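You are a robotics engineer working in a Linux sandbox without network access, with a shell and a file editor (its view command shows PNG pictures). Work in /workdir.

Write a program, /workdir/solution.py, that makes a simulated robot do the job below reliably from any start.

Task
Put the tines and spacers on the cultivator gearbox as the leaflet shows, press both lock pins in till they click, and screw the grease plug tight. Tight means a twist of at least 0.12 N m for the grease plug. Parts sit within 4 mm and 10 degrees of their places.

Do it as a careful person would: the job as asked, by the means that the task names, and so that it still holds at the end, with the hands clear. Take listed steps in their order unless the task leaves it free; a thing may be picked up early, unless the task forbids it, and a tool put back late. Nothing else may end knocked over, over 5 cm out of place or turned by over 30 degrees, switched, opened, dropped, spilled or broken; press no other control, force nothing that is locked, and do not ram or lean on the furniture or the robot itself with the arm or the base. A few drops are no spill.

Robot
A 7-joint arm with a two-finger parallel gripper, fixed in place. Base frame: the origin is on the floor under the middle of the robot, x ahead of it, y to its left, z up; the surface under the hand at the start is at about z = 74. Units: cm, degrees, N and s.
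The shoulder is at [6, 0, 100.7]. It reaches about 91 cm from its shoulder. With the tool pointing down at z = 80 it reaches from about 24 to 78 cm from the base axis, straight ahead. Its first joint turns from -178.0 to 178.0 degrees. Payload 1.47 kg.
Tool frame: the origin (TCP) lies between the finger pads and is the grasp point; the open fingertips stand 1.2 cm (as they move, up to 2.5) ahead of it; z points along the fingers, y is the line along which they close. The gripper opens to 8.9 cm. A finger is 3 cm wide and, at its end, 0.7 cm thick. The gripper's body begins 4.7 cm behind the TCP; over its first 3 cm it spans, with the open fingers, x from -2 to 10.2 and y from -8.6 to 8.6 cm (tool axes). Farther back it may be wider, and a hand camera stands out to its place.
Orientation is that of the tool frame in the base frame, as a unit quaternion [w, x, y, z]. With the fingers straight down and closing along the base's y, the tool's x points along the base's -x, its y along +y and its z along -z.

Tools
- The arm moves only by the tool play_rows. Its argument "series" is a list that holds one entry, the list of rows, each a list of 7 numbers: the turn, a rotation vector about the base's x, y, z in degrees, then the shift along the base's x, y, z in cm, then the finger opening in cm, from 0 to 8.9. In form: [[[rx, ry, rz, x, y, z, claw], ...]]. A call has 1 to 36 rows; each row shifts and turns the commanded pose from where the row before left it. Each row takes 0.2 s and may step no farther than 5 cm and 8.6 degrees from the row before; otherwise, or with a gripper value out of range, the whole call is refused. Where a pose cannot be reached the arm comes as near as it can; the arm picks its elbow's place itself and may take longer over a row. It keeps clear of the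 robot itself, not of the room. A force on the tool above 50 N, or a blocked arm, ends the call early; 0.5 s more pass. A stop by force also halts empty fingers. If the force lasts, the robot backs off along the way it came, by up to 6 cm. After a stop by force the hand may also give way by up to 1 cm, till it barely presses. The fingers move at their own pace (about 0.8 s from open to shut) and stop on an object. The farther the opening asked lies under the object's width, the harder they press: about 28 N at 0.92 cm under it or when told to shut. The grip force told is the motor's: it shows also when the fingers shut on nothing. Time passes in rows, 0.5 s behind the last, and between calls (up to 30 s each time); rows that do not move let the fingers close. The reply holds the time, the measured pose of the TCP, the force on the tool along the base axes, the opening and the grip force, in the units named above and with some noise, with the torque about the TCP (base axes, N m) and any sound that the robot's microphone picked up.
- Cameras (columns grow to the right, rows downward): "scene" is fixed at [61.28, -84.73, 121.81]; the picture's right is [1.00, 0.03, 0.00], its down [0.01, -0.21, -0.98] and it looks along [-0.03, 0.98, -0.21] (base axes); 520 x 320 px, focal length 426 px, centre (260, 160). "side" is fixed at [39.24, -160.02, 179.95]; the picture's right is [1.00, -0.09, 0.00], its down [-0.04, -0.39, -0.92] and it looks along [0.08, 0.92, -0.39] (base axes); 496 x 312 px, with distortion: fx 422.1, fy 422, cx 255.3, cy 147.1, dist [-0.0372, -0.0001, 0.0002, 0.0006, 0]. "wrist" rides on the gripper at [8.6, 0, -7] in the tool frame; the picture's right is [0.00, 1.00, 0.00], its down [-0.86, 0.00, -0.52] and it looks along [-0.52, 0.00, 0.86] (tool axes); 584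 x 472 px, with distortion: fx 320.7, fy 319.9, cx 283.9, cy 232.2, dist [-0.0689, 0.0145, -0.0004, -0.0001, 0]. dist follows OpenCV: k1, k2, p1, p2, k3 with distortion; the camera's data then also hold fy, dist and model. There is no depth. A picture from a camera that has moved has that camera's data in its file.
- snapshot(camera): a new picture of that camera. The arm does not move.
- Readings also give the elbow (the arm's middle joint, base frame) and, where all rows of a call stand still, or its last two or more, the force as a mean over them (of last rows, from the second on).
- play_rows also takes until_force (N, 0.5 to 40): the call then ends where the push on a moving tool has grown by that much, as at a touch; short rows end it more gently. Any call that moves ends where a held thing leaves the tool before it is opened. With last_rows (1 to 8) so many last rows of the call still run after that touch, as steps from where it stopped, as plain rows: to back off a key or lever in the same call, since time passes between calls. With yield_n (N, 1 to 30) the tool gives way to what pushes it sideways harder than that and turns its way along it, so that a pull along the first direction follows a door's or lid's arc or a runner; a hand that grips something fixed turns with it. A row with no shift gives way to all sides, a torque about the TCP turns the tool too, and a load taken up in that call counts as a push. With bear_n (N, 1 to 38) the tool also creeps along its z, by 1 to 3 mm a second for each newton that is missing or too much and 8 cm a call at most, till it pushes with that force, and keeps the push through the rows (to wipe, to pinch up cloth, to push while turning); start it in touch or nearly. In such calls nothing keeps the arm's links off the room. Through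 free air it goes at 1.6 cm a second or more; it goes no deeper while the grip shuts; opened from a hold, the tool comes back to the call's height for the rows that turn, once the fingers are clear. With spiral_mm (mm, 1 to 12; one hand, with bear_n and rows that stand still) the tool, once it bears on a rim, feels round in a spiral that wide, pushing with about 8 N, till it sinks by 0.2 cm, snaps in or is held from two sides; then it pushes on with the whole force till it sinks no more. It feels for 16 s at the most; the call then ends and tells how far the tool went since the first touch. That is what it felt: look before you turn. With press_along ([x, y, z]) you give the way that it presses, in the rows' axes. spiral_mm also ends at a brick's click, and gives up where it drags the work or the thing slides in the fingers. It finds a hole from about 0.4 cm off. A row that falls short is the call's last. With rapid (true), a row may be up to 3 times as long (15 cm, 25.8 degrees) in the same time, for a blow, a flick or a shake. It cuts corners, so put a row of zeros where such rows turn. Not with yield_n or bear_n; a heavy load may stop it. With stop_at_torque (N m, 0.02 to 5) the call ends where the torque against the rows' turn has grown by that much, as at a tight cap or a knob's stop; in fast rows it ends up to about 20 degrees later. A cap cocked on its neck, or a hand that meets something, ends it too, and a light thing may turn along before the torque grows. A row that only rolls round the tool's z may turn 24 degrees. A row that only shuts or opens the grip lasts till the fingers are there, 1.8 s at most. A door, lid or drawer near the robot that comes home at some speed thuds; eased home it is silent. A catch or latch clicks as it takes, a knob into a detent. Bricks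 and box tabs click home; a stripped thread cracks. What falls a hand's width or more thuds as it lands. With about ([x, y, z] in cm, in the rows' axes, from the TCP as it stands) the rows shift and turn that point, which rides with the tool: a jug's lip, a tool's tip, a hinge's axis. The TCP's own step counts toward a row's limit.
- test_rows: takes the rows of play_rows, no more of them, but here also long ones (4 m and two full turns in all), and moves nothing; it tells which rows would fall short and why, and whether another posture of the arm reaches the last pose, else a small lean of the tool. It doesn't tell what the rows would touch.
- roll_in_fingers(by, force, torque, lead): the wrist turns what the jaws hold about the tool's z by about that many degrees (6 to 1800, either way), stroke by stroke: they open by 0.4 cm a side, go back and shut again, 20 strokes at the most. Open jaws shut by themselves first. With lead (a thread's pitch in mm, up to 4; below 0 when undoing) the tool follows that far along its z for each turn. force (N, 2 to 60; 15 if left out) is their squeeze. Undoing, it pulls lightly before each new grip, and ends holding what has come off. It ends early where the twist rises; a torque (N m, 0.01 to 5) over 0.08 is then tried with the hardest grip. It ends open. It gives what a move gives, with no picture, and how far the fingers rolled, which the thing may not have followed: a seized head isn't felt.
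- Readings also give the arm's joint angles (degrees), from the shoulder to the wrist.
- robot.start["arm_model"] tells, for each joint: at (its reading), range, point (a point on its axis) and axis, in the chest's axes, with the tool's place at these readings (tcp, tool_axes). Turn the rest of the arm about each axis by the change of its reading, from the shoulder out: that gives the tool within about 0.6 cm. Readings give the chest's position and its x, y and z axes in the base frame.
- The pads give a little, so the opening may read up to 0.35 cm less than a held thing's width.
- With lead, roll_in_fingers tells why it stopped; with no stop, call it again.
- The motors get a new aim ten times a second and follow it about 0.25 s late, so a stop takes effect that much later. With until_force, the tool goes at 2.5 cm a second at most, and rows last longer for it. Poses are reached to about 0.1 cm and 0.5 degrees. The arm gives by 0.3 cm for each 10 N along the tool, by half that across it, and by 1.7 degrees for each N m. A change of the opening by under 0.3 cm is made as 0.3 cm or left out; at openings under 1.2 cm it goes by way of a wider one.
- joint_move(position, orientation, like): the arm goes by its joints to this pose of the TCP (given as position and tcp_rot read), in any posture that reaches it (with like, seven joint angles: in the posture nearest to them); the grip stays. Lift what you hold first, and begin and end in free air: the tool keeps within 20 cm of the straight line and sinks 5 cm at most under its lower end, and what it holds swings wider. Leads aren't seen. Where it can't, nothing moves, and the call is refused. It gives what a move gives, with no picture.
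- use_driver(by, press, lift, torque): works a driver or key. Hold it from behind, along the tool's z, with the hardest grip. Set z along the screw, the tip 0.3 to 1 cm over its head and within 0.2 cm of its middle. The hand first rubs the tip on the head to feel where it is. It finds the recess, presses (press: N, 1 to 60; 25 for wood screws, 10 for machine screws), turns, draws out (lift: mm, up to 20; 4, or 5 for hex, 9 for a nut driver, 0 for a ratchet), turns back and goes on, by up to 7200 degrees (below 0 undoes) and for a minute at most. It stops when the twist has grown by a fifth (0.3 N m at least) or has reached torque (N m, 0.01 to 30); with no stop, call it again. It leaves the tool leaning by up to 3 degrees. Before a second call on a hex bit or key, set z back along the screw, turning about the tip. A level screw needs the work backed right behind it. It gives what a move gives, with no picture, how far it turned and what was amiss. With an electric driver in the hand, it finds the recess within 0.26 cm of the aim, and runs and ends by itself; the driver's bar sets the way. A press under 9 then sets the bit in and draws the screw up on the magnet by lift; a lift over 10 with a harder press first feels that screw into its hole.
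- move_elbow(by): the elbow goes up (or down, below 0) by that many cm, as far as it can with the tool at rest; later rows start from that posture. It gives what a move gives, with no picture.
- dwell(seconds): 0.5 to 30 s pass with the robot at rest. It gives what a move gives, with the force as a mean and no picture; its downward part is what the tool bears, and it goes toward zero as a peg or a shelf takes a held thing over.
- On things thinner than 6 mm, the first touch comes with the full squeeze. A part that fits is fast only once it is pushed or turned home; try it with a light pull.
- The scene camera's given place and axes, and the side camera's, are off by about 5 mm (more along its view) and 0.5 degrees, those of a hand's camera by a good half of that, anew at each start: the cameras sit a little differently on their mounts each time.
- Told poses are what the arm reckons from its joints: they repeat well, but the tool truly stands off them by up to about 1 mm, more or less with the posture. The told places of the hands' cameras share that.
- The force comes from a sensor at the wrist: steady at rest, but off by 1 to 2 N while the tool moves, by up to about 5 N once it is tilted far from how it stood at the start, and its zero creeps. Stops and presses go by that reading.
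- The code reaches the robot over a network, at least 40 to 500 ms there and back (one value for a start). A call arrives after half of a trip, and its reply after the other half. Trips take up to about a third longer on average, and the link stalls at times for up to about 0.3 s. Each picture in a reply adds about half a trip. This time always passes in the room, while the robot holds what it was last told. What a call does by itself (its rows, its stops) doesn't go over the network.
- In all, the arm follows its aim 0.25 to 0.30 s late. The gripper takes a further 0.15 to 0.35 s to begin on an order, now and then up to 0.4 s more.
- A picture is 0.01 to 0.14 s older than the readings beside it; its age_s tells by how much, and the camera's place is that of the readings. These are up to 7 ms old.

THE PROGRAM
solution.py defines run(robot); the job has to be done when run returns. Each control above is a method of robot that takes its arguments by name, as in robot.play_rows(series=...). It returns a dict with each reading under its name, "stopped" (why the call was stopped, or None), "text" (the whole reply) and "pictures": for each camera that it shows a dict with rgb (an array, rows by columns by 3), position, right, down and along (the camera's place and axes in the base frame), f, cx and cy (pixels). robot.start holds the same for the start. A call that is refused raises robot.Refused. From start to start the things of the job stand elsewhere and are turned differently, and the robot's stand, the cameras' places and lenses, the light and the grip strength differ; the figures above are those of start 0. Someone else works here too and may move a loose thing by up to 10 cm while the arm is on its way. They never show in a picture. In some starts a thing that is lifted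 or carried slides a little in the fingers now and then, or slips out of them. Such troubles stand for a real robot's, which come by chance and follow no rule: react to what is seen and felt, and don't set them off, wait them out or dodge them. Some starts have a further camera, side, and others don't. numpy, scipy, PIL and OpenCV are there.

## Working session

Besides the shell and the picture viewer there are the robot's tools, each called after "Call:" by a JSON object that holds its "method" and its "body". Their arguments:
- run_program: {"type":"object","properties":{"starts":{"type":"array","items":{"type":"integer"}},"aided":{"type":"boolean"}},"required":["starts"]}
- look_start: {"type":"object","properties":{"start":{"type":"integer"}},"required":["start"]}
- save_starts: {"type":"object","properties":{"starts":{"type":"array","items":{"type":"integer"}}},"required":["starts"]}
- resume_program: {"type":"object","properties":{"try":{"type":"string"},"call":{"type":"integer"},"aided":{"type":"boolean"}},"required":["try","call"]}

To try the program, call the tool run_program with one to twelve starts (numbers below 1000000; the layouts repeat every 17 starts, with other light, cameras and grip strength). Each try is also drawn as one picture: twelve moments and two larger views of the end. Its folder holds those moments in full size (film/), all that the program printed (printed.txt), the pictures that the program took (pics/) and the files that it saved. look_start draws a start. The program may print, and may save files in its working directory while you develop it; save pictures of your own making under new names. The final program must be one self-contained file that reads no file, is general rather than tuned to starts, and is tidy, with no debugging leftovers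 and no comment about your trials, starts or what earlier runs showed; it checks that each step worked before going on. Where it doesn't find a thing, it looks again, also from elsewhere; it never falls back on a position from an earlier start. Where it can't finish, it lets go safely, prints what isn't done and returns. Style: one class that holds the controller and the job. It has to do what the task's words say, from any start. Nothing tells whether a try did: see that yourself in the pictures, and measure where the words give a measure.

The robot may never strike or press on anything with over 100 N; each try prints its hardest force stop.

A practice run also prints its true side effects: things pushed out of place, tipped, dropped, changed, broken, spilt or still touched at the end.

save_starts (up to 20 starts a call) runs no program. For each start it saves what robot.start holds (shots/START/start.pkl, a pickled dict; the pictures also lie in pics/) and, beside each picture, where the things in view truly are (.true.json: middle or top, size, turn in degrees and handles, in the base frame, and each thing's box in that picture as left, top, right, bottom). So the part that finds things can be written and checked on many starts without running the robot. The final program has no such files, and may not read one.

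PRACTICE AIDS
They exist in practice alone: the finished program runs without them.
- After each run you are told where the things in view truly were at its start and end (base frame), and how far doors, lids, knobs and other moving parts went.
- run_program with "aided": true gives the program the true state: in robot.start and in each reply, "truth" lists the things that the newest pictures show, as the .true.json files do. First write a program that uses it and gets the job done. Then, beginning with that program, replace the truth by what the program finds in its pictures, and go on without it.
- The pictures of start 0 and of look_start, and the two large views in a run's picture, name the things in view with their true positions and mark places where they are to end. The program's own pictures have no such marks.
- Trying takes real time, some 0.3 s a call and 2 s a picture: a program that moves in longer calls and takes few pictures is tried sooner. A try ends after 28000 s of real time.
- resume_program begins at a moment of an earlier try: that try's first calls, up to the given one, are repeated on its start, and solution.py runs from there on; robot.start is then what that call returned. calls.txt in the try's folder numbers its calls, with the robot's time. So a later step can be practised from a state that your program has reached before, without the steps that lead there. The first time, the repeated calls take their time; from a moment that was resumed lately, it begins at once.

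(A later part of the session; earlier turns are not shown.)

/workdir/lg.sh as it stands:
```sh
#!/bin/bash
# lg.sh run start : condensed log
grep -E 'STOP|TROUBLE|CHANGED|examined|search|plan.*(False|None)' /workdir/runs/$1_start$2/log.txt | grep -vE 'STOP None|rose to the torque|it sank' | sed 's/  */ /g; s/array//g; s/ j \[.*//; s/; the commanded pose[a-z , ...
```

```bash
cd /workdir && cat src/40_job.py src/stub.py src/cfg.py dev.py pk.py
```

```text
    # ---------------------------------------------------------------- handling

    def tool_for(self, part, place, near):
        """The tool pose, turned as little as may be from near, that has the held part at a place."""
        if part.kind == "tine":
            R = place[1] @ part.hold.R.T
        else:
            now, wanted = near @ part.hold.R[:, 0], place[1][:, 0]
            if part.kind not in PEGS and now @ wanted < 0:
                wanted = -wanted
            R = turn(unit(np.cross(now, wanted)), angle(now, wanted)) @ near
        return place[0] - R @ part.hold.at, R

    def choose(self, part, obstacles):
        """A plan that fits the part among the obstacles, else one that lays it down in a better way."""
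        fitting, tine = self.plan_fitting(part, obstacles), part.kind == "tine"
        aside = None if part.mounted or fitting and fitting.cost < (4 if tine else 4 + 2 * part.moves) else self.plan_aside(part)
        if aside and (tine or not fitting or aside.take.cost < fitting.take.cost):
            return aside, False
        return fitting, True

    def approach(self, part, early):
        """Bring the open hand before a part and see that it is there; returns the plan, whether that fits it, and the grip's pose."""
        for _ in range(6):
            for other in self.parts:
                if other.pose is None:
                    self.search(other)
            if part.kind in PEGS and part.mounted:
                return None, True, None
            plan, fits = self.choose(part, self.obstacles_in_turn(part) if early else self.obstacles(part))
            if plan is None or early and fits:
                return plan, fits, None
            before, take = part.pose, plan.take
            self.travel(backed_off(take.pick, take.hold), take.opening)
            self.locate(part)
            if (all(other.pose for other in self.parts) and np.linalg.norm(part.pose[0] - before[0]) < 0.7
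                    and angle(part.pose[1][:, 0], before[1][:, 0]) < 15):
                part.hold = take.hold
                pose = self.tool_for(part, (part.pose[0], turn(Z, take.swing) @ part.pose[1]), take.pick[1])
                if self.clearance(pose, take.opening, self.obstacles(part)) > 0:
                    return plan, fits, pose
        raise RuntimeError("it is not where it was just seen")

    def grip(self, part, pose, askew):
        """Go the last way to a pose, close the fingers on the part and lift it. Taken askew, it may stay so."""
        self.free_move((pose[0] - 1.8 * pose[1][:, 2], pose[1]))
        for _ in range(2):
            if not self.move(pose, step=0.5, until_force=5) or np.linalg.norm(self.pose[0] - pose[0]) < 0.2:
                break
        else:
            self.give_up_grip(part, pose, "the fingers met something on the way down")
        opening, width = self.opening, self.set_fingers(part.hold.width - 1.0)
        if askew and part.hold.width + 0.25 < width < opening - 0.3:
            part.hold = new_hold((part.pose[0] - pose[0]) @ pose[1], pose[1].T @ part.pose[1], width)
        if not max(0.12, part.hold.width - 0.35) < width < part.hold.width + 0.25:
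            self.set_fingers(opening)
            self.give_up_grip(part, pose, "the fingers closed to %.2f cm, they do not have it" % width)
        self.held, part.examined = part, False
        if askew:
            self.free_move(backed_off(pose, part.hold), step=1.5)
        elif part.kind != "tine" or part.mounted:
            self.free_move((pose[0] + self.lift(part, part.pose), pose[1]), step=1.5)
        else:
            self.free_move(*self.way_out())
            if self.see_held(part, 0) > 1.2:
                raise RuntimeError("it has slid in the fingers")

    def give_up_grip(self, part, pose, reason):
        self.move(backed_off(self.pose, part.hold), step=2.0)
        part.missed.append(pose)
        self.lose(part)
        raise RuntimeError(reason)

    def carry(self, part, place, near, least=0.4):
        """Bring the held part to a place in free air, by how it is seen to sit in the fingers."""
        self.travel(self.tool_for(part, place, near))
        if abs(self.reply["width"] - part.hold.width) > 0.4:
            raise RuntimeError("it has turned over in the fingers")
        self.see_held(part, least)
        self.settle_at(self.tool_for(part, place, near))

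    def let_go(self):
        part = self.held
        part.pose, self.held = self.held_pose(), None
        self.set_fingers(self.reply["width"] + 1.0)
        self.free_move(backed_off(self.pose, part.hold), step=2.0)

    def lay_down(self, part, plan):
        """Lower the held part on to the plan's place; where it meets something early, as at a holder's slot, try beside it."""
        lift = self.lift(part, plan.place)
        self.carry(part, (plan.place[0] + lift, plan.place[1]), plan.put[1])
        for aside in (0, 0.25, -0.25, 0.5, -0.5, 0):
            position, R = self.tool_for(part, (plan.place[0] + aside * X, plan.place[1]), plan.put[1])
            if aside:
                self.move((position + (self.pose[0][2] - position[2] + 0.5) * Z, R), step=0.5)
            self.move((position, R), step=0.5, until_force=3)
            if self.pose[0][2] < position[2] + 1:
                break
        self.let_go()
        part.moves += 1
        part.pose = part.last = plan.place
        if part.kind == "tine":
            self.examine(part, plan.place)
        else:
            self.locate(part)

    def free_hand(self):
        """Lay down what the fingers still hold."""
        part = self.held
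        if part and not part.mounted:
            take = SimpleNamespace(cost=0, hold=part.hold, pick=self.pose)
            plan = self.plan(part, [take], self.rest_places(part), self.obstacles())
            if plan and abs(self.reply["width"] - part.hold.width) < 0.4:
                return self.lay_down(part, plan)
            if part.kind == "tine":
                self.travel((np.array([22.0 * part.side, -8, 18]), hand(90)))
            else:
                self.travel((self.free_spots(cKDTree(self.obstacles()))[0] + 9 * Z, hand(0)))
            self.shift(-self.pose[0][2] * Z, step=0.5, until_force=3)
        if part:
            self.let_go()
            self.lose(part)

    def fetch(self, part, early=False):
        """Take a part in a hold that it can be fitted with, laying it down anew first where there is none.

        Early, it only sees to it that there will be such a hold when the part's turn has come."""
        for _ in range(6):
            plan, fits, pose = self.approach(part, early)
            if part.kind in PEGS and part.mounted or plan and early and fits:
                return plan
            if plan:
                self.grip(part, pose, plan.take.swing)
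                if fits:
                    return plan
                self.lay_down(part, plan)
            elif not self.clear_round(part):
                if early:
                    return None
                raise RuntimeError("the fingers cannot get at it where it lies")
        raise RuntimeError("it cannot be laid so that it can be fitted")

    def clear_round(self, part):
        """Move a loose neighbour that keeps the fingers from a part; False if there is none to move."""
        for other in self.parts:
            if other.kind in PEGS and other is not part and not other.mounted and np.linalg.norm(other.pose[0] - part.pose[0]) < 7:
                plan = self.plan_aside(other)
                if plan:
                    self.travel(backed_off(plan.take.pick, plan.take.hold), plan.take.opening)
                    self.locate(other)
                    if other.pose and np.linalg.norm(other.pose[0] - plan.take.pick[0] - plan.take.pick[1] @ plan.take.hold.at) < 0.7:
                        other.hold = plan.take.hold
                        self.grip(other, self.tool_for(other, other.pose, plan.take.pick[1]), plan.take.swing)
                        self.lay_down(other, plan)
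                    return True
        return False

    # ---------------------------------------------------------------- the job

    def feel_round(self, part):
        self.rest(30, bear_n=8, spiral_mm=5, press_along=(self.axes @ part.way).tolist())

    def feel_in(self, part, plan, gap, depth, push):
        """From a gap before its mouth, put the held part that deep on the shaft or into its hole."""
        def gone():
            return (self.held_pose()[0] - part.mouth) @ part.way

        for least in (0.4, 0.1, 0.1):
            self.carry(part, (part.mouth - gap * part.way, plan.place[1]), plan.put[1], least)
            for attempt in range(3):
                if attempt == 2:
                    self.feel_round(part)
                if gone() < depth:
                    self.shift(part.way * (depth + 0.7 - gone()), step=0.2, until_force=push)
                if gone() > depth:
                    part.mounted = True
                    return
            self.shift(-part.way * (gap + gone()), step=0.5)
        raise RuntimeError("it does not go in")

    def slide_on(self, part):
        plan = self.fetch(part)
        if not part.mounted:
            self.feel_in(part, plan, 0.9, 0.9, 6)
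        for options in ({"until_force": 8}, {"until_force": 8}, {"until_force": 12, "yield_n": 2}):
            self.shift(part.way * ((part.seat - self.held_pose()[0]) @ part.way + 0.3), step=0.5, **options)
            short = (part.seat - self.held_pose()[0]) @ part.way
            if short < 0.15:
                break
        self.let_go()
        part.pose = (part.seat - max(short, 0) * part.way, plan.place[1])
        if short > 0.3:
            raise RuntimeError("it stopped %.1f cm short of its place" % short)

    def set_in(self, part):
        """Stand a peg in its hole, unless it is there."""
        plan = self.fetch(part)
        if self.held:
            self.feel_in(part, plan, 0.6, 0.25 if part.kind == "lock pin" else 0.2, 4)
            if part.kind == "grease plug" and angle(-self.pose[1][:, 2], Z) > 30:
                self.feel_round(part)
            self.let_go()

    def lock_pin(self, part):
        """Stand a pin in its hole and press it home with the shut fingertips; a stretched arm leans the hand for that."""
        self.set_in(part)
        turns = [hand(90 - 90 * part.side, 0, lean) for lean in (0, 8, 16)]
        poses = [(part.seat + (0.7 * part.side, 0, 0.95 + 2.6) - fingertip(0) * R[:, 2], R) for R in turns]
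        above = min(poses, key=lambda pose: self.strain(pose) + angle(-pose[1][:, 2], Z) / 12)
        self.travel(above, 0.0)
        for attempt in range(4):
            self.heard = ""
            self.settle_at(above)
            self.shift(-2.9 * Z, step=0.3, until_force=3)
            proud = self.pose[0][2] - above[0][2] + 2.6
            if proud < -0.2:
                self.shift(3 * Z, step=1.5)
                self.lose(part)
                raise RuntimeError("it is not in its hole any more")
            if attempt < 2:
                self.shift(-(proud + 1.4) * Z, step=0.1, until_force=36, yield_n=2)
            else:
                self.rest(20, bear_n=38, yield_n=2, press_along=(0, 0, -1))
            self.shift(3 * Z, step=1.5)
            if "snap" in self.heard or "click" in self.heard:
                part.pose = (part.seat, frame_along(-Z))
                return
        raise RuntimeError("it does not click")

    def screw_plug(self, part):
        """Stand the plug in its hole, see that it is there, and turn it in till the twist has risen."""
        self.set_in(part)
        height = np.clip(part.pose[0][2], part.seat[2] - 0.5, part.seat[2])
        grip = (np.array([0, 0, height + fingertip(2.5) - 0.5]), hand(90))
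        self.travel((grip[0] + 4 * Z, grip[1]), 4.5)
        if not part.examined:
            self.locate(part)
            if part.pose is None or np.hypot(*part.pose[0][:2]) > 0.35:
                self.lose(part)
                raise RuntimeError("it does not stand in its hole")
        self.settle_at(grip)
        for _ in range(4):
            stopped = self.call("roll_in_fingers", by=1440, force=15, torque=0.22, lead=1.5)
            if stopped:
                break
        part.pose = (np.array([0, 0, height + self.pose[0][2] - grip[0][2]]), frame_along(-Z))
        self.set_fingers(4.5)
        self.shift(5 * Z)
        if "rose to the torque" not in (stopped or ""):
            self.lose(part)
            raise RuntimeError("it did not get tight")

    def recover(self):
        """After a mishap, free the hand and see whether the board is where it was; after a knock, see to that first."""
        if self.held and self.knocked and not self.held.mounted:
            self.see_held(self.held, 0.4)
            self.free_move(*self.way_out())
            self.check_board()
            self.free_hand()
        else:
            self.free_hand()
            self.check_board()

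    def persist(self, part, step, *arguments):
        """Try a step till it works."""
        for attempt in range(9):
            try:
                if attempt:
                    self.recover()
                return step(part, *arguments)
            except RuntimeError as trouble:
                print("%s: %s" % (part.name, trouble))
        raise RuntimeError("no success with the " + part.name)

    def run(self):
        try:
            self.survey()
            pegs = [part for part in self.parts if part.kind in PEGS]
            for part in pegs:
                self.persist(part, self.fetch, True)
            for part in self.parts:
                self.persist(part, {"lock pin": self.lock_pin, "grease plug": self.screw_plug}.get(part.kind, self.slide_on))
                part.done = True
        except RuntimeError as trouble:
            print("Stopped:", trouble)
        for last_step in (self.free_hand, lambda: self.free_move(*self.way_to(self.raised(self.pose, 30)))):
            try:
                last_step()
            except RuntimeError as trouble:
                print("On leaving:", trouble)
        undone = [part.name for part in self.parts if not part.done]
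        print("Not done: " + ", ".join(undone) if undone else "All parts are on, both pins clicked and the plug is tight.")


def run(robot):
    Assembler(robot).run()


import pickle,traceback,copy
np.set_printoptions(suppress=True,linewidth=200,precision=2)
ONLY=[]; DROPS={}; SEED=0
NAMES={'star tine':'tine'}
MID={'lock pin':1.1,'grease plug':0.45}
def things(r):
    t=r.get('truth') or []; return t['things'] if isinstance(t,dict) else t
class Dev(Assembler):
    n=0; tag='first'; truth=[]
    def note(s,tag,part=None):
        p,R=s.pose; up=-R[:,2]
        print('%4.0f'%s.reply['time_s'],part.name if part else '',tag,'c',s.held_pose()[0] if s.held else p,'l%.0f h%.0f'%(angle(up,Z),np.degrees(np.arctan2(R[1,0]+R[0,1],R[0,0]-R[1,1]))),'w',s.reply['width'],'j',np.round(s.reply['joint angles']).astype(int)[2:],file=LOG,flush=True)
    def call(s,control,**k):
        if control!='snapshot' and control!='play_rows': s.note(control)
        try: r=super().call(control,**k)
        finally:
            st=s.reply['stopped']
            if st and (('until_force' not in k) or 'left' in st or 'limit' in st or k['until_force']>30) or 'spiral_mm' in k or control=='roll_in_fingers': s.note('STOP '+str(st)[:150]+' F%s'%s.force.round(1)+str(s.reply.get('heard','')))
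            elif s.reply.get('heard') and 'heard' in s.reply['text']: s.note('heard '+str(s.reply['heard']))
        return r
    def new_view(s,r):
        v=super().new_view(r); s.n+=1; s.truth=[]; yaw=rotvec(s.axes)[2]
        for t in things(r):
            k=NAMES.get(t['name'],t['name'])
            if k in SHAPES: s.truth.append((k,s.axes.T@(np.array(t['centre'])-s.origin),turn(Z,t['yaw']-yaw)@turn(X,-t['tilt'])@Z,t))
        pickle.dump(dict(pic=r['pictures']['wrist'],pose=s.pose,origin=s.origin,axes=s.axes,mount=s.mount,wood=s.wood,truth=s.truth,width=s.reply['width'],held=s.held,parts=s.parts,joints=s.reply['joint angles']),open('%03d_%s.pkl'%(s.n,s.tag.replace(' ','_')),'wb'))
        return v
    def err(s,part,q):
        c=[t for t in s.truth if t[0]==part.kind]
        if not c or q is None: return ''
        m=q[0]+MID.get(part.kind,0)*q[1][:,0]; t=min(c,key=lambda t:np.linalg.norm(t[1]-m))
        return 'err mm%s tilt %.0f/%d'%(((m-t[1])*10).round().astype(int),angle(q[1][:,0],Z),t[3]['tilt'])
    def match_plate(s,*a):
        s.tag='survey'; return super().match_plate(*a)
    def survey(s):
        super().survey(); s.note('mount %s'%s.mount)
        for p in s.parts[12:]: print('   ',p.name,p.pose[0],p.pose[1][:,0],file=LOG)
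    def check_board(s):
        o=s.origin; super().check_board(); s.note('board checked %s'%(s.origin-o))
    def calibrate(s,v):
        r=super().calibrate(v); print('    sightings',r,s.origin,rotvec(s.axes)[2],file=LOG); return r
    def locate(s,part):
        s.tag='locate '+part.name; b=part.pose; super().locate(part)
        s.note('#%d located %s '%(s.n,'NONE' if part.pose is None else (part.pose[0]-b[0]).round(1))+s.err(part,part.pose),part)
    def search(s,part):
        s.tag='search '+part.name; s.note('search',part); super().search(part)
    def examine(s,part,pose):
        t=s.tag; s.tag='examine '+part.name; r=super().examine(part,pose); s.tag=t
        s.note('#%d examined %s %s '%(s.n,pose[0],(part.pose[0],part.pose[1][:,0]) if r else 'no')+s.err(part,part.pose),part); return r
    def see_held(s,part,least):
        s.tag='held '+part.name; h=part.hold; q=s.held_pose(); r=super().see_held(part,least)
        s.note('#%d held '%s.n+s.err(part,q)+(' CHANGED %s %s '%(part.hold.at-h.at,rotvec(part.hold.R@h.R.T).round())+s.err(part,s.held_pose()) if r>0.3 else ' -> '+s.err(part,s.held_pose()) if r else ''),part); return r
    def choose(s,part,ob):
        pl,f=super().choose(part,ob)
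        if part.kind in PEGS or part.moves or not f or not pl or pl.cost>3: print('    plan',part.name,f,pl and '%.1f/%.1f w%.1f o%.1f sl%.0f sw%d'%(pl.take.cost,pl.cost,pl.take.hold.width,pl.take.opening,angle(pl.take.hold.R[:,0],Z),pl.take.swing),pl and pl.place[0],file=LOG)
        return pl,f
    def let_go(s):
        s.note('let go',s.held); super().let_go()
    def persist(s,part,step,*a):
        if ONLY and [q is part for q in s.parts].index(True) not in ONLY: return
        def logged(*a):
            try: return step(*a)
            except RuntimeError as e: s.note('TROUBLE '+str(e),part); raise
        try: return super().persist(part,logged,*a)
        except RuntimeError:
            if not DROPS: raise
    def travel(s,goal,opening=None):
        p=s.held
        if p and not p.mounted and DROPS.get([q is p for q in s.parts].index(True),0)>getattr(p,'dropped',0):
            p.dropped=getattr(p,'dropped',0)+1
            ps=[s.pose]+s.way_to(goal); ps=[q for a,b in zip(ps,ps[1:]) if np.linalg.norm(a[0]-b[0])>1e-6 or abs(a[1]-b[1]).max()>1e-6 for q in between(a,b,steps_between(a,b,3,7.5))]
            ps=ps[:16]; k=RNG.integers(0,len(ps)); ps=[s.pose]+ps[:k+3]
            rows=[[*s.axes@rotvec(b[1]@a[1].T),*s.axes@(b[0]-a[0]),s.opening if n<k else min(8.9,p.hold.width+1.2)] for n,(a,b) in enumerate(zip(ps,ps[1:]))]
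            s.held=None; s.opening=min(8.9,p.hold.width+1.2); s.call('play_rows',series=[np.array(rows).tolist()]); s.rest(3)
            q=ps[min(k+1,len(ps)-1)]; p.pose,p.last=None,(q[0]+q[1]@p.hold.at,q[1]@p.hold.R)
            raise RuntimeError('INJECTED drop at %s'%p.last[0])
        return super().travel(goal,opening)
def run(robot):
    global RNG
    RNG=np.random.default_rng(SEED+int(abs(robot.start['position'][0])*1000))
    global LOG
    LOG=open('log.txt','w')
    Dev(robot).run()
ONLY=[]; DROPS={}
import os,sys,glob,pickle,time,json
os.chdir('/workdir')
exec(''.join(open(f).read() for f in sorted(glob.glob('src/[0-9]*.py'))))
np.set_printoptions(suppress=True,linewidth=200,precision=2)
START=pickle.load(open('shots/0/start.pkl','rb'))
def blank(start=None):
    return Assembler(SimpleNamespace(start=start or START))
def reply_of(d):
    p=d['origin']+d['axes']@d['pose'][0]; x,y,z,w=Rotation.from_matrix(d['axes']@d['pose'][1]).as_quat()
    return dict(position=p,tcp_rot=[w,x,y,z],width=d['width'],pictures=dict(wrist=d['pic']))
def view_of(a,f):
    d=pickle.load(open(f,'rb')); a.reply=reply_of(d); v=a.new_view(a.reply); v.d=d; v.f=f; return v
def show(ims,cols,out='v/a.png',sc=1):
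    ims=[cv2.resize(np.clip(i,0,255).astype(np.uint8),None,fx=sc,fy=sc,interpolation=cv2.INTER_AREA if sc<1 else cv2.INTER_CUBIC) for i in ims]
    H=max(i.shape[0] for i in ims);W=max(i.shape[1] for i in ims)
    ims=[cv2.copyMakeBorder(i,0,H-i.shape[0]+2,0,W-i.shape[1]+2,0) for i in ims]
    while len(ims)%cols: ims.append(ims[0]*0)
    cv2.imwrite(out,np.vstack([np.hstack(ims[i:i+cols]) for i in range(0,len(ims),cols)])[:,:,::-1])
def outline(im,mask,col=(0,255,0)):
    im=im.copy(); im[cv2.morphologyEx(np.uint8(mask>0),cv2.MORPH_GRADIENT,np.ones((2,2)))>0]=col; return im
def calibrated(run):
    a=blank(); a.origin,a.axes,a.mount=pickle.load(open(run+'/cal.p','rb')); return a
def truth(a,v):
    out=[]
    for k,c,ax,t in v.d['truth']:
        out.append((k,a.axes.T@(np.array(t['centre'])-a.origin),a.axes.T@v.d['axes']@ax))
    return out
MID={'lock pin':1.1,'grease plug':0.45}
def wins(a,views,part,pos):
    return a.windows(views,part,pos)
def win_image(a,w,kind,pose,ref=None):
    S=4*w.size; sc=w.focal[0]/w.view.focal[0]; warp=np.column_stack([np.eye(2)*sc,w.centre-w.view.centre*sc])
    im=np.clip(cv2.warpAffine(w.view.rgb,warp,(S,S),flags=cv2.INTER_CUBIC)*1.3,0,255)
    ev=np.zeros((S,S,3),np.float32); V=np.atleast_3d(cv2.resize(w.votes,(S,S))); ev[:]=(V[...,:1]+1)*127
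    if V.shape[2]>1: ev[...,2]=(V[...,1]+1)*127
    for p,col in ((ref,(255,0,255)),(pose,(0,255,0))):
        if p is not None:
            m=cv2.resize(a.draw(w,kind,p).sum(2),(S,S))>0.5; im=outline(im,m,col); ev=outline(ev,m,col)
    return cv2.resize(np.hstack([im,ev])[::-1,::-1],(400,200),interpolation=cv2.INTER_AREA)
def true_pose(a,v,kind,near):
    c=[t for t in truth(a,v) if t[0]==kind]
    if not c: return None
    k,c,ax=min(c,key=lambda t:np.linalg.norm(t[1]-near[0]))
    if kind=='tine': return c,near[1]
    if ax@near[1][:,0]<0: ax=-ax
    return c-MID.get(kind,0)*ax,frame_along(ax)
def load(f,start=None):
    "assembler in the state of a saved look"
    d=pickle.load(open(f,'rb')); st=int(f.split('start')[1].split('/')[0])
    a=blank(pickle.load(open('shots/%d/start.pkl'%(st%17),'rb')))
    a.origin,a.axes,a.mount,a.wood=d['origin'],d['axes'],d['mount'],d['wood']; a.parts=d['parts']; a.held=d['held']
    return a,view_of(a,f)
import sys,pickle,cv2,numpy as np
# pk.py out cols scale files.pkl...
out,cols,sc=sys.argv[1],int(sys.argv[2]),float(sys.argv[3]); ims=[]
for f in sys.argv[4:]:
    d=pickle.load(open(f,'rb')); im=d['pic']['rgb'][::-1,::-1,::-1].copy()
    im=cv2.resize(im,None,fx=sc,fy=sc,interpolation=cv2.INTER_CUBIC if sc>1 else cv2.INTER_AREA)
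    cv2.putText(im,f[5:-4],(4,14),0,0.45,(0,255,255),1); ims.append(im)
while len(ims)%cols: ims.append(ims[0]*0)
cv2.imwrite(out,np.vstack([np.hstack(ims[i:i+cols]) for i in range(0,len(ims),cols)]))
```

```bash
cd /workdir && ls runs/033_start61 runs/033_start61/pics | head -50; cat runs/033_start61/log.txt runs/033_start61/printed.txt; echo; tail -30 runs/033_start67/log.txt | cut -c1-260; cat runs/033_start67/printed.txt | cut -c1-400 | tail -8
```

```text
runs/033_start61:
001_first.pkl
002_survey.pkl
003_survey.pkl
004_survey.pkl
005_survey.pkl
006_survey.pkl
007_survey.pkl
008_survey.pkl
009_survey.pkl
calls.txt
film
film.png
log.txt
pics
printed.txt
solution.py

runs/033_start61/pics:
000_scene.json
000_scene.png
000_side.json
000_side.png
000_wrist.json
000_wrist.png
004_wrist.json
004_wrist.png
009_wrist.json
009_wrist.png
014_wrist.json
014_wrist.png
019_wrist.json
019_wrist.png
023_wrist.json
023_wrist.png
027_wrist.json
027_wrist.png
031_wrist.json
031_wrist.png
035_wrist.json
035_wrist.png
   4  joint_move c [ -2.21 -12.39  35.98] l31 h90 w 8.89 j [ -56  102   21   96 -114]
    sightings 0 [33.06 31.95 75.  ] 45.5
    sightings 0 [33.06 31.95 75.  ] 45.5
    sightings 0 [33.06 31.95 75.  ] 45.5
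    sightings 0 [33.06 31.95 75.  ] 45.5
    sightings 0 [33.06 31.95 75.  ] 45.5
    sightings 0 [33.06 31.95 75.  ] 45.5
  55  joint_move c [-28.13  -1.39  26.  ] l39 h90 w 8.89 j [ -20  158   17  102 -114]
Stopped: the arm fell short of a pose
Not done: right dust cap, left dust cap, right short spacer, left short spacer, right tine, left tine, right long spacer, left long spacer, right tine, left tine, right end collar, left end collar, right lock pin, left lock pin, grease plug

 305 left tine let go c [-7.02 -0.08 10.95] l9 h90 w 0.29 j [ 20 100 -14  49  26]
 316 right long spacer #24 located [0. 0. 0.] err mm[-1 -2  0] tilt 90/90 c [ 32.38 -13.     7.07] l0 h0 w 4.29 j [ -1 119   1  42  62]
 325 right long spacer #25 held err mm[ 0 -1  0] tilt 90/90 c [19.04  0.   10.99] l0 h0 w 2.68 j [ 4 94 -2 58 81]
 336 right long spacer let go c [ 9.79 -0.03 11.02] l1 h-0 w 2.68 j [ 6 97 -4 57 91]
 350 left long spacer #26 located [0. 0. 0.] err mm[-1  0  0] tilt 90/90 c [-32.28 -13.09   7.03] l0 h-180 w 4.29 j [ 36  89 -28  58 -31]
 360 left long spacer #27 held err mm[-3 -1  0] tilt 90/90 c [-18.98   0.05  10.97] l10 h180 w 2.68 j [ 33  51 -22  87 -55]
 370 left long spacer let go c [-9.76 -0.05 11.01] l10 h180 w 2.68 j [ 34  68 -20  80 -61]
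 381 right tine #28 located [0. 0. 0.] err mm[-1 -1  0] tilt 90/90 c [36.51  2.4  20.  ] l0 h90 w 1.87 j [ 13  58  -9  80 -20]
 389  STOP stopped in row 5: the held thing left the tool; the commanded pose is now the measured one F[0.4 0.  0.8] c [36.45  2.43 16.98] l1 h90 w 0.0 j [ 12  64  -9  73 -20]
 389 right tine TROUBLE it slipped out of the fingers c [36.45  2.43 16.98] l1 h90 w 0.0 j [ 12  64  -9  73 -20]
 400  joint_move c [-13.93 -11.04  25.94] l31 h90 w 8.89 j [ 60 129  -4  31  33]
    sightings 16 [40.56 47.68 74.99] -44.999995768892624
 414  board checked [0. 0. 0.] c [12.01 -8.05 24.93] l22 h-2 w 8.89 j [ 31 128  -8  41  96]
 414 right tine search c [12.01 -8.05 24.93] l22 h-2 w 8.89 j [ 31 128  -8  41  96]
 436 right tine #36 examined [36.47  2.5   7.66] (array([36.5 ,  2.46,  7.88]), array([1., 0., 0.])) err mm[-1 -1  2] tilt 90/90 c [41.1  -2.16 25.59] l0 h-45 w 8.89 j [-26  58  16  86  98]
 449 right tine #37 located [-0.  0.  0.] err mm[-1  0  2] tilt 90/90 c [36.45  2.43 20.17] l0 h91 w 1.95 j [ -4  59   3  79 -26]
 459 right tine #38 held err mm[ 0 -1  0] tilt 90/90 -> err mm[-1  0  0] tilt 90/90 c [36.46  2.42 15.36] l0 h90 w 0.29 j [ -4  59   3  78 -25]
 472 right tine #39 held err mm[-1 -1 -1] tilt 90/90 -> err mm[-1 -1  0] tilt 90/90 c [18.67  0.05 11.09] l1 h90 w 0.29 j [ -2  94   2  60 -10]
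 485 right tine let go c [12.36  0.04 10.97] l1 h90 w 0.29 j [-1 96  0 60 -3]
    plan left tine True 2.0/4.9 w0.3 o1.9 sl90 sw0 [-12.4   0.   11. ]
 501 left tine #40 located [0. 0. 0.] err mm[ 0 -1  0] tilt 90/90 c [-36.46  -6.83  15.93] l41 h90 w 1.87 j [  5  95 -57  38  88]
 509 left tine TROUBLE the arm met something: stopped in row 5: the force on the tool changed by as much as was asked; the commanded pose now lies on the row's line, as far along as the tool got c [-35.9    2.58  11.24] l41 h90 w 0.65 j [  5  85 -56  38  84]
 510 left tine #41 held err mm[ 3  3 22] tilt 89/93 CHANGED [-1.71 -0.25  1.54] [  2. -10.  -0.] err mm[1 0 0] tilt 91/93 c [-36.12   2.29   8.96] l41 h89 w 0.65 j [  5  85 -56  38  84]
 514 left tine #42 held err mm[ 2 -1  0] tilt 91/94 -> err mm[-1 -1 -1] tilt 94/94 c [-36.3    2.25   8.84] l40 h89 w 0.6 j [  5  85 -55  38  84]
 518 left tine #43 held err mm[-1  0  0] tilt 94/94 -> err mm[-1 -1  0] tilt 94/94 c [-36.3    2.21   8.93] l41 h89 w 0.6 j [  4  85 -56  38  84]
 522 left tine #44 held err mm[-1 -1  0] tilt 94/94 -> err mm[-1 -1  0] tilt 94/94 c [-36.3    2.21   8.89] l41 h89 w 0.6 j [  4  85 -56  38  84]
 526 left tine #45 held err mm[-1 -1  0] tilt 94/94 -> err mm[-1 -1  0] tilt 94/94 c [-36.31   2.21   8.88] l40 h90 w 0.6 j [  5  85 -55  38  84]
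 530 left tine #46 held err mm[-1 -1  0] tilt 94/94 -> err mm[ 0 -1  0] tilt 94/94 c [-36.27   2.26   8.87] l41 h89 w 0.6 j [  4  85 -55  38  84]
 534 left tine #47 held err mm[-1  0  0] tilt 94/94 -> err mm[ 0 -1  0] tilt 94/94 c [-36.28   2.19   8.89] l41 h90 w 0.6 j [  5  85 -56  38  84]
 538 left tine #48 held err mm[ 0 -1  0] tilt 94/94 -> err mm[ 0 -1  0] tilt 94/94 c [-36.28   2.21   8.87] l41 h90 w 0.6 j [  4  85 -56  38  84]
left tine: the arm met something: stopped in row 2: the force on the tool changed by as much as was asked; the commanded pose now lies on the row's line, as far along as the tool got
left tine: the arm met something: stopped in row 2: the force on the tool changed by as much as was asked; the commanded pose now lies on the row's line, as far along as the tool got
left tine: the arm met something: stopped in row 2: the force on the tool changed by as much as was asked; the commanded pose now lies on the row's line, as far along as the tool got
left tine: the arm met something: stopped in row 2: the force on the tool changed by as much as was asked; the commanded pose now lies on the row's line, as far along as the tool got
left tine: the arm met something: stopped in row 2: the force on the tool changed by as much as was asked; the commanded pose now lies on the row's line, as far along as the tool got
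Stopped: no success with the left tine
On leaving: the arm met something: stopped in row 2: the force on the tool changed by as much as was asked; the commanded pose now lies on the row's line, as far along as the tool got
Not done: left tine, right end collar, left end collar, right lock pin, left lock pin, grease plug
```

```bash
cd /workdir && ls runs | tail -15; ls runs/033_start67/*.pkl | tail -12; tail -22 runs/033_start67/calls.txt | cut -c1-330; python pk.py v/a.png 3 0.8 runs/033_start67/040*.pkl runs/033_start67/041*.pkl runs/033_start67/048*.pkl runs/033_start61/001*.pkl runs/033_start61/002*.pkl runs/033_start61/003*.pkl
```

```text
032_start57
032_start58
032_start7
033_start59
033_start60
033_start61
033_start62
033_start63
033_start64
033_start65
033_start66
033_start67
033_start68
033_start69
033_start70
runs/033_start67/037_locate_right_tine.pkl
runs/033_start67/038_held_right_tine.pkl
runs/033_start67/039_held_right_tine.pkl
runs/033_start67/040_locate_left_tine.pkl
runs/033_start67/041_held_left_tine.pkl
runs/033_start67/042_held_left_tine.pkl
runs/033_start67/043_held_left_tine.pkl
runs/033_start67/044_held_left_tine.pkl
runs/033_start67/045_held_left_tine.pkl
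runs/033_start67/046_held_left_tine.pkl
runs/033_start67/047_held_left_tine.pkl
runs/033_start67/048_held_left_tine.pkl
260 513.7 s snapshot
261 516.6 s play_rows
262 517.6 s play_rows
263 517.7 s snapshot
264 520.6 s play_rows
265 521.6 s play_rows
266 521.7 s snapshot
267 524.6 s play_rows
268 525.5 s play_rows
269 525.7 s snapshot
270 528.6 s play_rows
271 529.6 s play_rows
272 529.7 s snapshot
273 532.8 s play_rows
274 533.7 s play_rows
275 533.8 s snapshot
276 536.8 s play_rows
277 537.7 s play_rows
278 537.9 s snapshot
279 540.9 s play_rows
280 544.0 s play_rows
281 550.6 s play_rows
```

View /workdir/v/a.png

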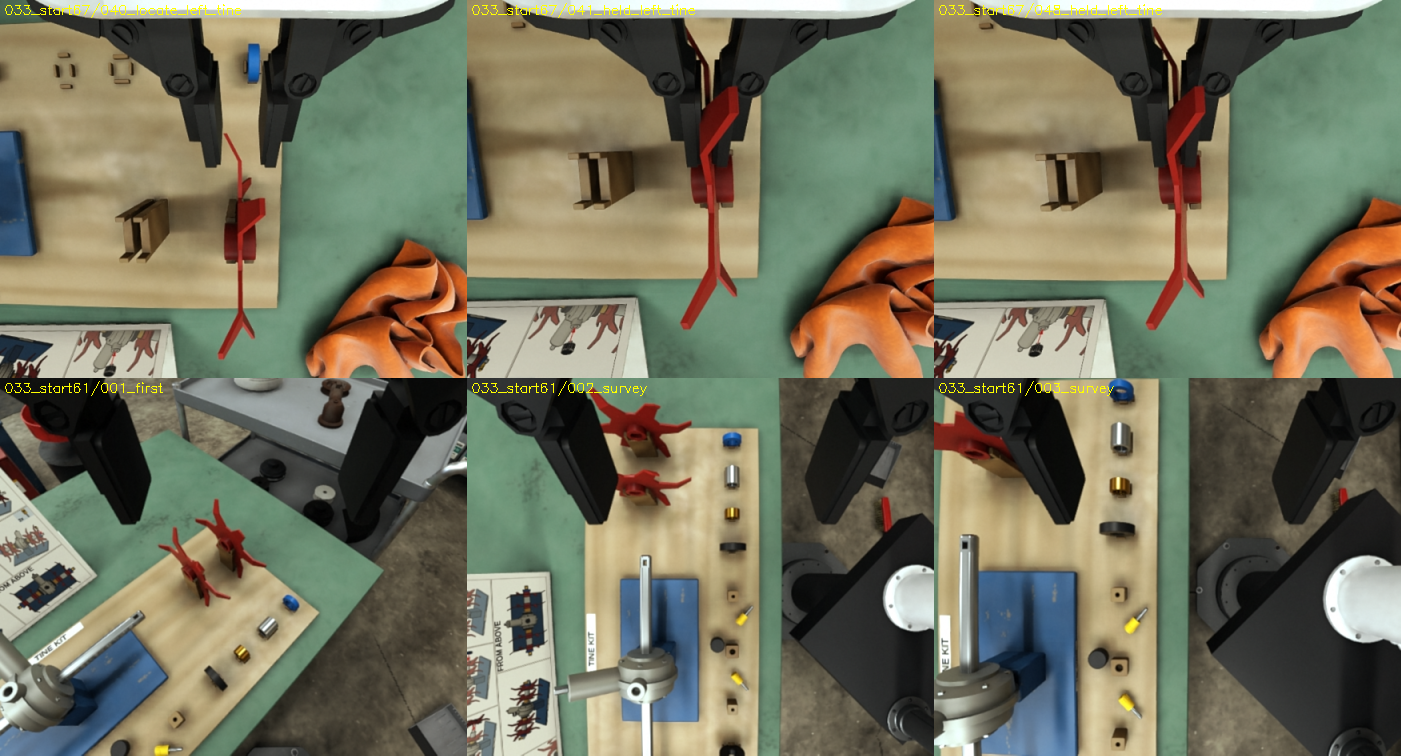

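```bash
cd /workdir && cp -r src src_v6 && cat ed.py && cat t43.py t52.py | head -80; ./lg.sh 033 64 | tail -20; ls runs/033_start64/*.pkl | tail -12
```

```text
def edit(f,*pairs):
    f='/workdir/src/'+f; s=open(f).read()
    for a,b in pairs:
        assert s.count(a)==1,(f,a,s.count(a))
        s=s.replace(a,b)
    open(f,'w').write(s)
def swap(f,start,end,new):
    f='/workdir/src/'+f; s=open(f).read(); i=s.index(start); j=s.index(end,i+len(start)) if end else len(s)
    open(f,'w').write(s[:i]+new+s[j:])
from dev import *
from multiprocessing import Pool
def state(L):
    c=[r for r in sorted(glob.glob('runs/019_start*')+glob.glob('runs/02[0-9]_start*')+glob.glob('runs/0[3-9]*_start*')) if int(r.split('start')[1])%17==L and glob.glob(r+'/007_locate*')]
    if not c:
        if L!=7: return None
        r='runs/015_start24'; a=blank(pickle.load(open('shots/7/start.pkl','rb'))); a.origin,a.axes,a.mount=pickle.load(open(r+'/cal.p','rb'))
        for p,q in zip(a.parts[12:],pickle.load(open(r+'/pegs.p','rb'))): p.pose=q
        return a
    b,v=load(glob.glob(c[-1]+'/007_locate*')[0])
    a=blank(pickle.load(open('shots/%d/start.pkl'%L,'rb'))); a.origin,a.axes,a.mount=b.origin,b.axes,b.mount
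    for p,q in zip(a.parts[12:],b.parts[12:]): p.pose=q.pose
    return a
def steps(a,p,early):
    out=''
    for n in range(6):
        pl,fits=a.choose(p,a.obstacles_in_turn(p) if early else a.obstacles(p))
        if not pl: return out+'NONE'
        if fits: return out+'%.1f'%pl.cost
        out+='(%.1f%s)'%(pl.cost,' sw%d'%pl.take.swing if pl.take.swing else ''); p.pose=pl.place; p.moves+=1
    return out+'LOOP'
def one(L):
    a=state(L)
    if a is None: return '%d no data'%L
    s='L%2d pegs '%L+' '.join(steps(a,p,True) for p in a.parts[12:])+' |'
    for p in a.parts[:12]:
        if p.kind!='tine' and 'stand' in sys.argv:
            best=[q for c,q in a.rest_places(p) if abs(q[1][2,0])>0.9]; p.pose=best[0] if best else p.pose
        s+=' '+steps(a,p,False); p.pose=(p.seat,np.eye(3)); p.mounted=True
    return s
if __name__=='__main__':
    with Pool(2) as P:
        for s in P.imap(one,range(17)): print(s,flush=True)
from t43 import *
def trial(n):
    rng=np.random.default_rng(n); a=state(n%17)
    for p in a.parts[12:]: p.pose=None
    for k,p in enumerate(a.parts[12:]):
        tree=cKDTree(a.obstacles())
        while True:
            wide=k==0 and n%2
            xy=rng.uniform((-40,-23),(40,14)) if wide else rng.uniform((-16,-22),(16,-8))
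            R=frame_along(-Z) if k==2 and rng.random()<0.85 else turn(Z,rng.uniform(0,360))
            q=set_down(a.points[p.kind],(np.r_[xy,3],R)); P=q[0]+a.points[p.kind]@R.T
            if tree.query(P)[0].min()>0.3 and np.ptp(floor_height(P))==0 and P[:,2].min()<1.1 and sunk(P)<0: break
        p.pose=q
    out=[]
    for p in a.parts[12:]:
        q=p.pose; s=steps(a,p,True)
        if 'NONE' in s or 'LOOP' in s: out.append('%s %s ax%s %s'%(p.kind,q[0].round(1),q[1][:,0].round(1),s))
    return n,out
if __name__=='__main__':
    with Pool(2) as P:
        for n,o in P.imap(trial,range(int(sys.argv[1]),int(sys.argv[2]))):
            if o: print(n,'L%d'%(n%17),*o,flush=True)
 781 left lock pin #65 examined [-14.28 -15.59 0.66] no c [-13.34 -16.33 10.02] l0 h-45 w 8.89
 802 left lock pin #68 examined [-11.73 -12. 0.63] ([-11.77, -12.04, 0.63], [0.51, 0.86, 0. ]) err mm[ 0 -1 -1] tilt 90/90 c [-11.82 -12.92 15.78] l20 h90 w 8.89
 plan left lock pin True None None
 802 left lock pin TROUBLE the fingers cannot get at it where it lies c [-11.82 -12.92 15.78] l20 h90 w 8.89
 plan left lock pin True None None
 830 left lock pin TROUBLE the fingers cannot get at it where it lies c [12.03 -7.95 24.93] l22 h-1 w 8.89
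 plan left lock pin True None None
 858 left lock pin TROUBLE the fingers cannot get at it where it lies c [12.06 -7.85 24.96] l22 h-1 w 8.89
 plan left lock pin True None None
 887 left lock pin TROUBLE the fingers cannot get at it where it lies c [12.06 -7.84 25.01] l22 h-1 w 8.89
 plan left lock pin True None None
 915 left lock pin TROUBLE the fingers cannot get at it where it lies c [12.1 -7.85 24.96] l22 h-1 w 8.89
 plan left lock pin True None None
 943 left lock pin TROUBLE the fingers cannot get at it where it lies c [12.09 -7.81 25.01] l22 h-1 w 8.89
 plan left lock pin True None None
 971 left lock pin TROUBLE the fingers cannot get at it where it lies c [12.09 -7.86 24.99] l22 h-1 w 8.89
 plan left lock pin True None None
1000 left lock pin TROUBLE the fingers cannot get at it where it lies c [12.12 -7.86 25. ] l22 h-1 w 8.89
 plan left lock pin True None None
1028 left lock pin TROUBLE the fingers cannot get at it where it lies c [12.14 -7.89 24.97] l22 h-1 w 8.89
runs/033_start64/097_survey.pkl
runs/033_start64/098_survey.pkl
runs/033_start64/099_survey.pkl
runs/033_start64/100_survey.pkl
runs/033_start64/101_survey.pkl
runs/033_start64/102_survey.pkl
runs/033_start64/103_survey.pkl
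runs/033_start64/104_survey.pkl
runs/033_start64/105_survey.pkl
runs/033_start64/106_survey.pkl
runs/033_start64/107_survey.pkl
runs/033_start64/108_survey.pkl
```

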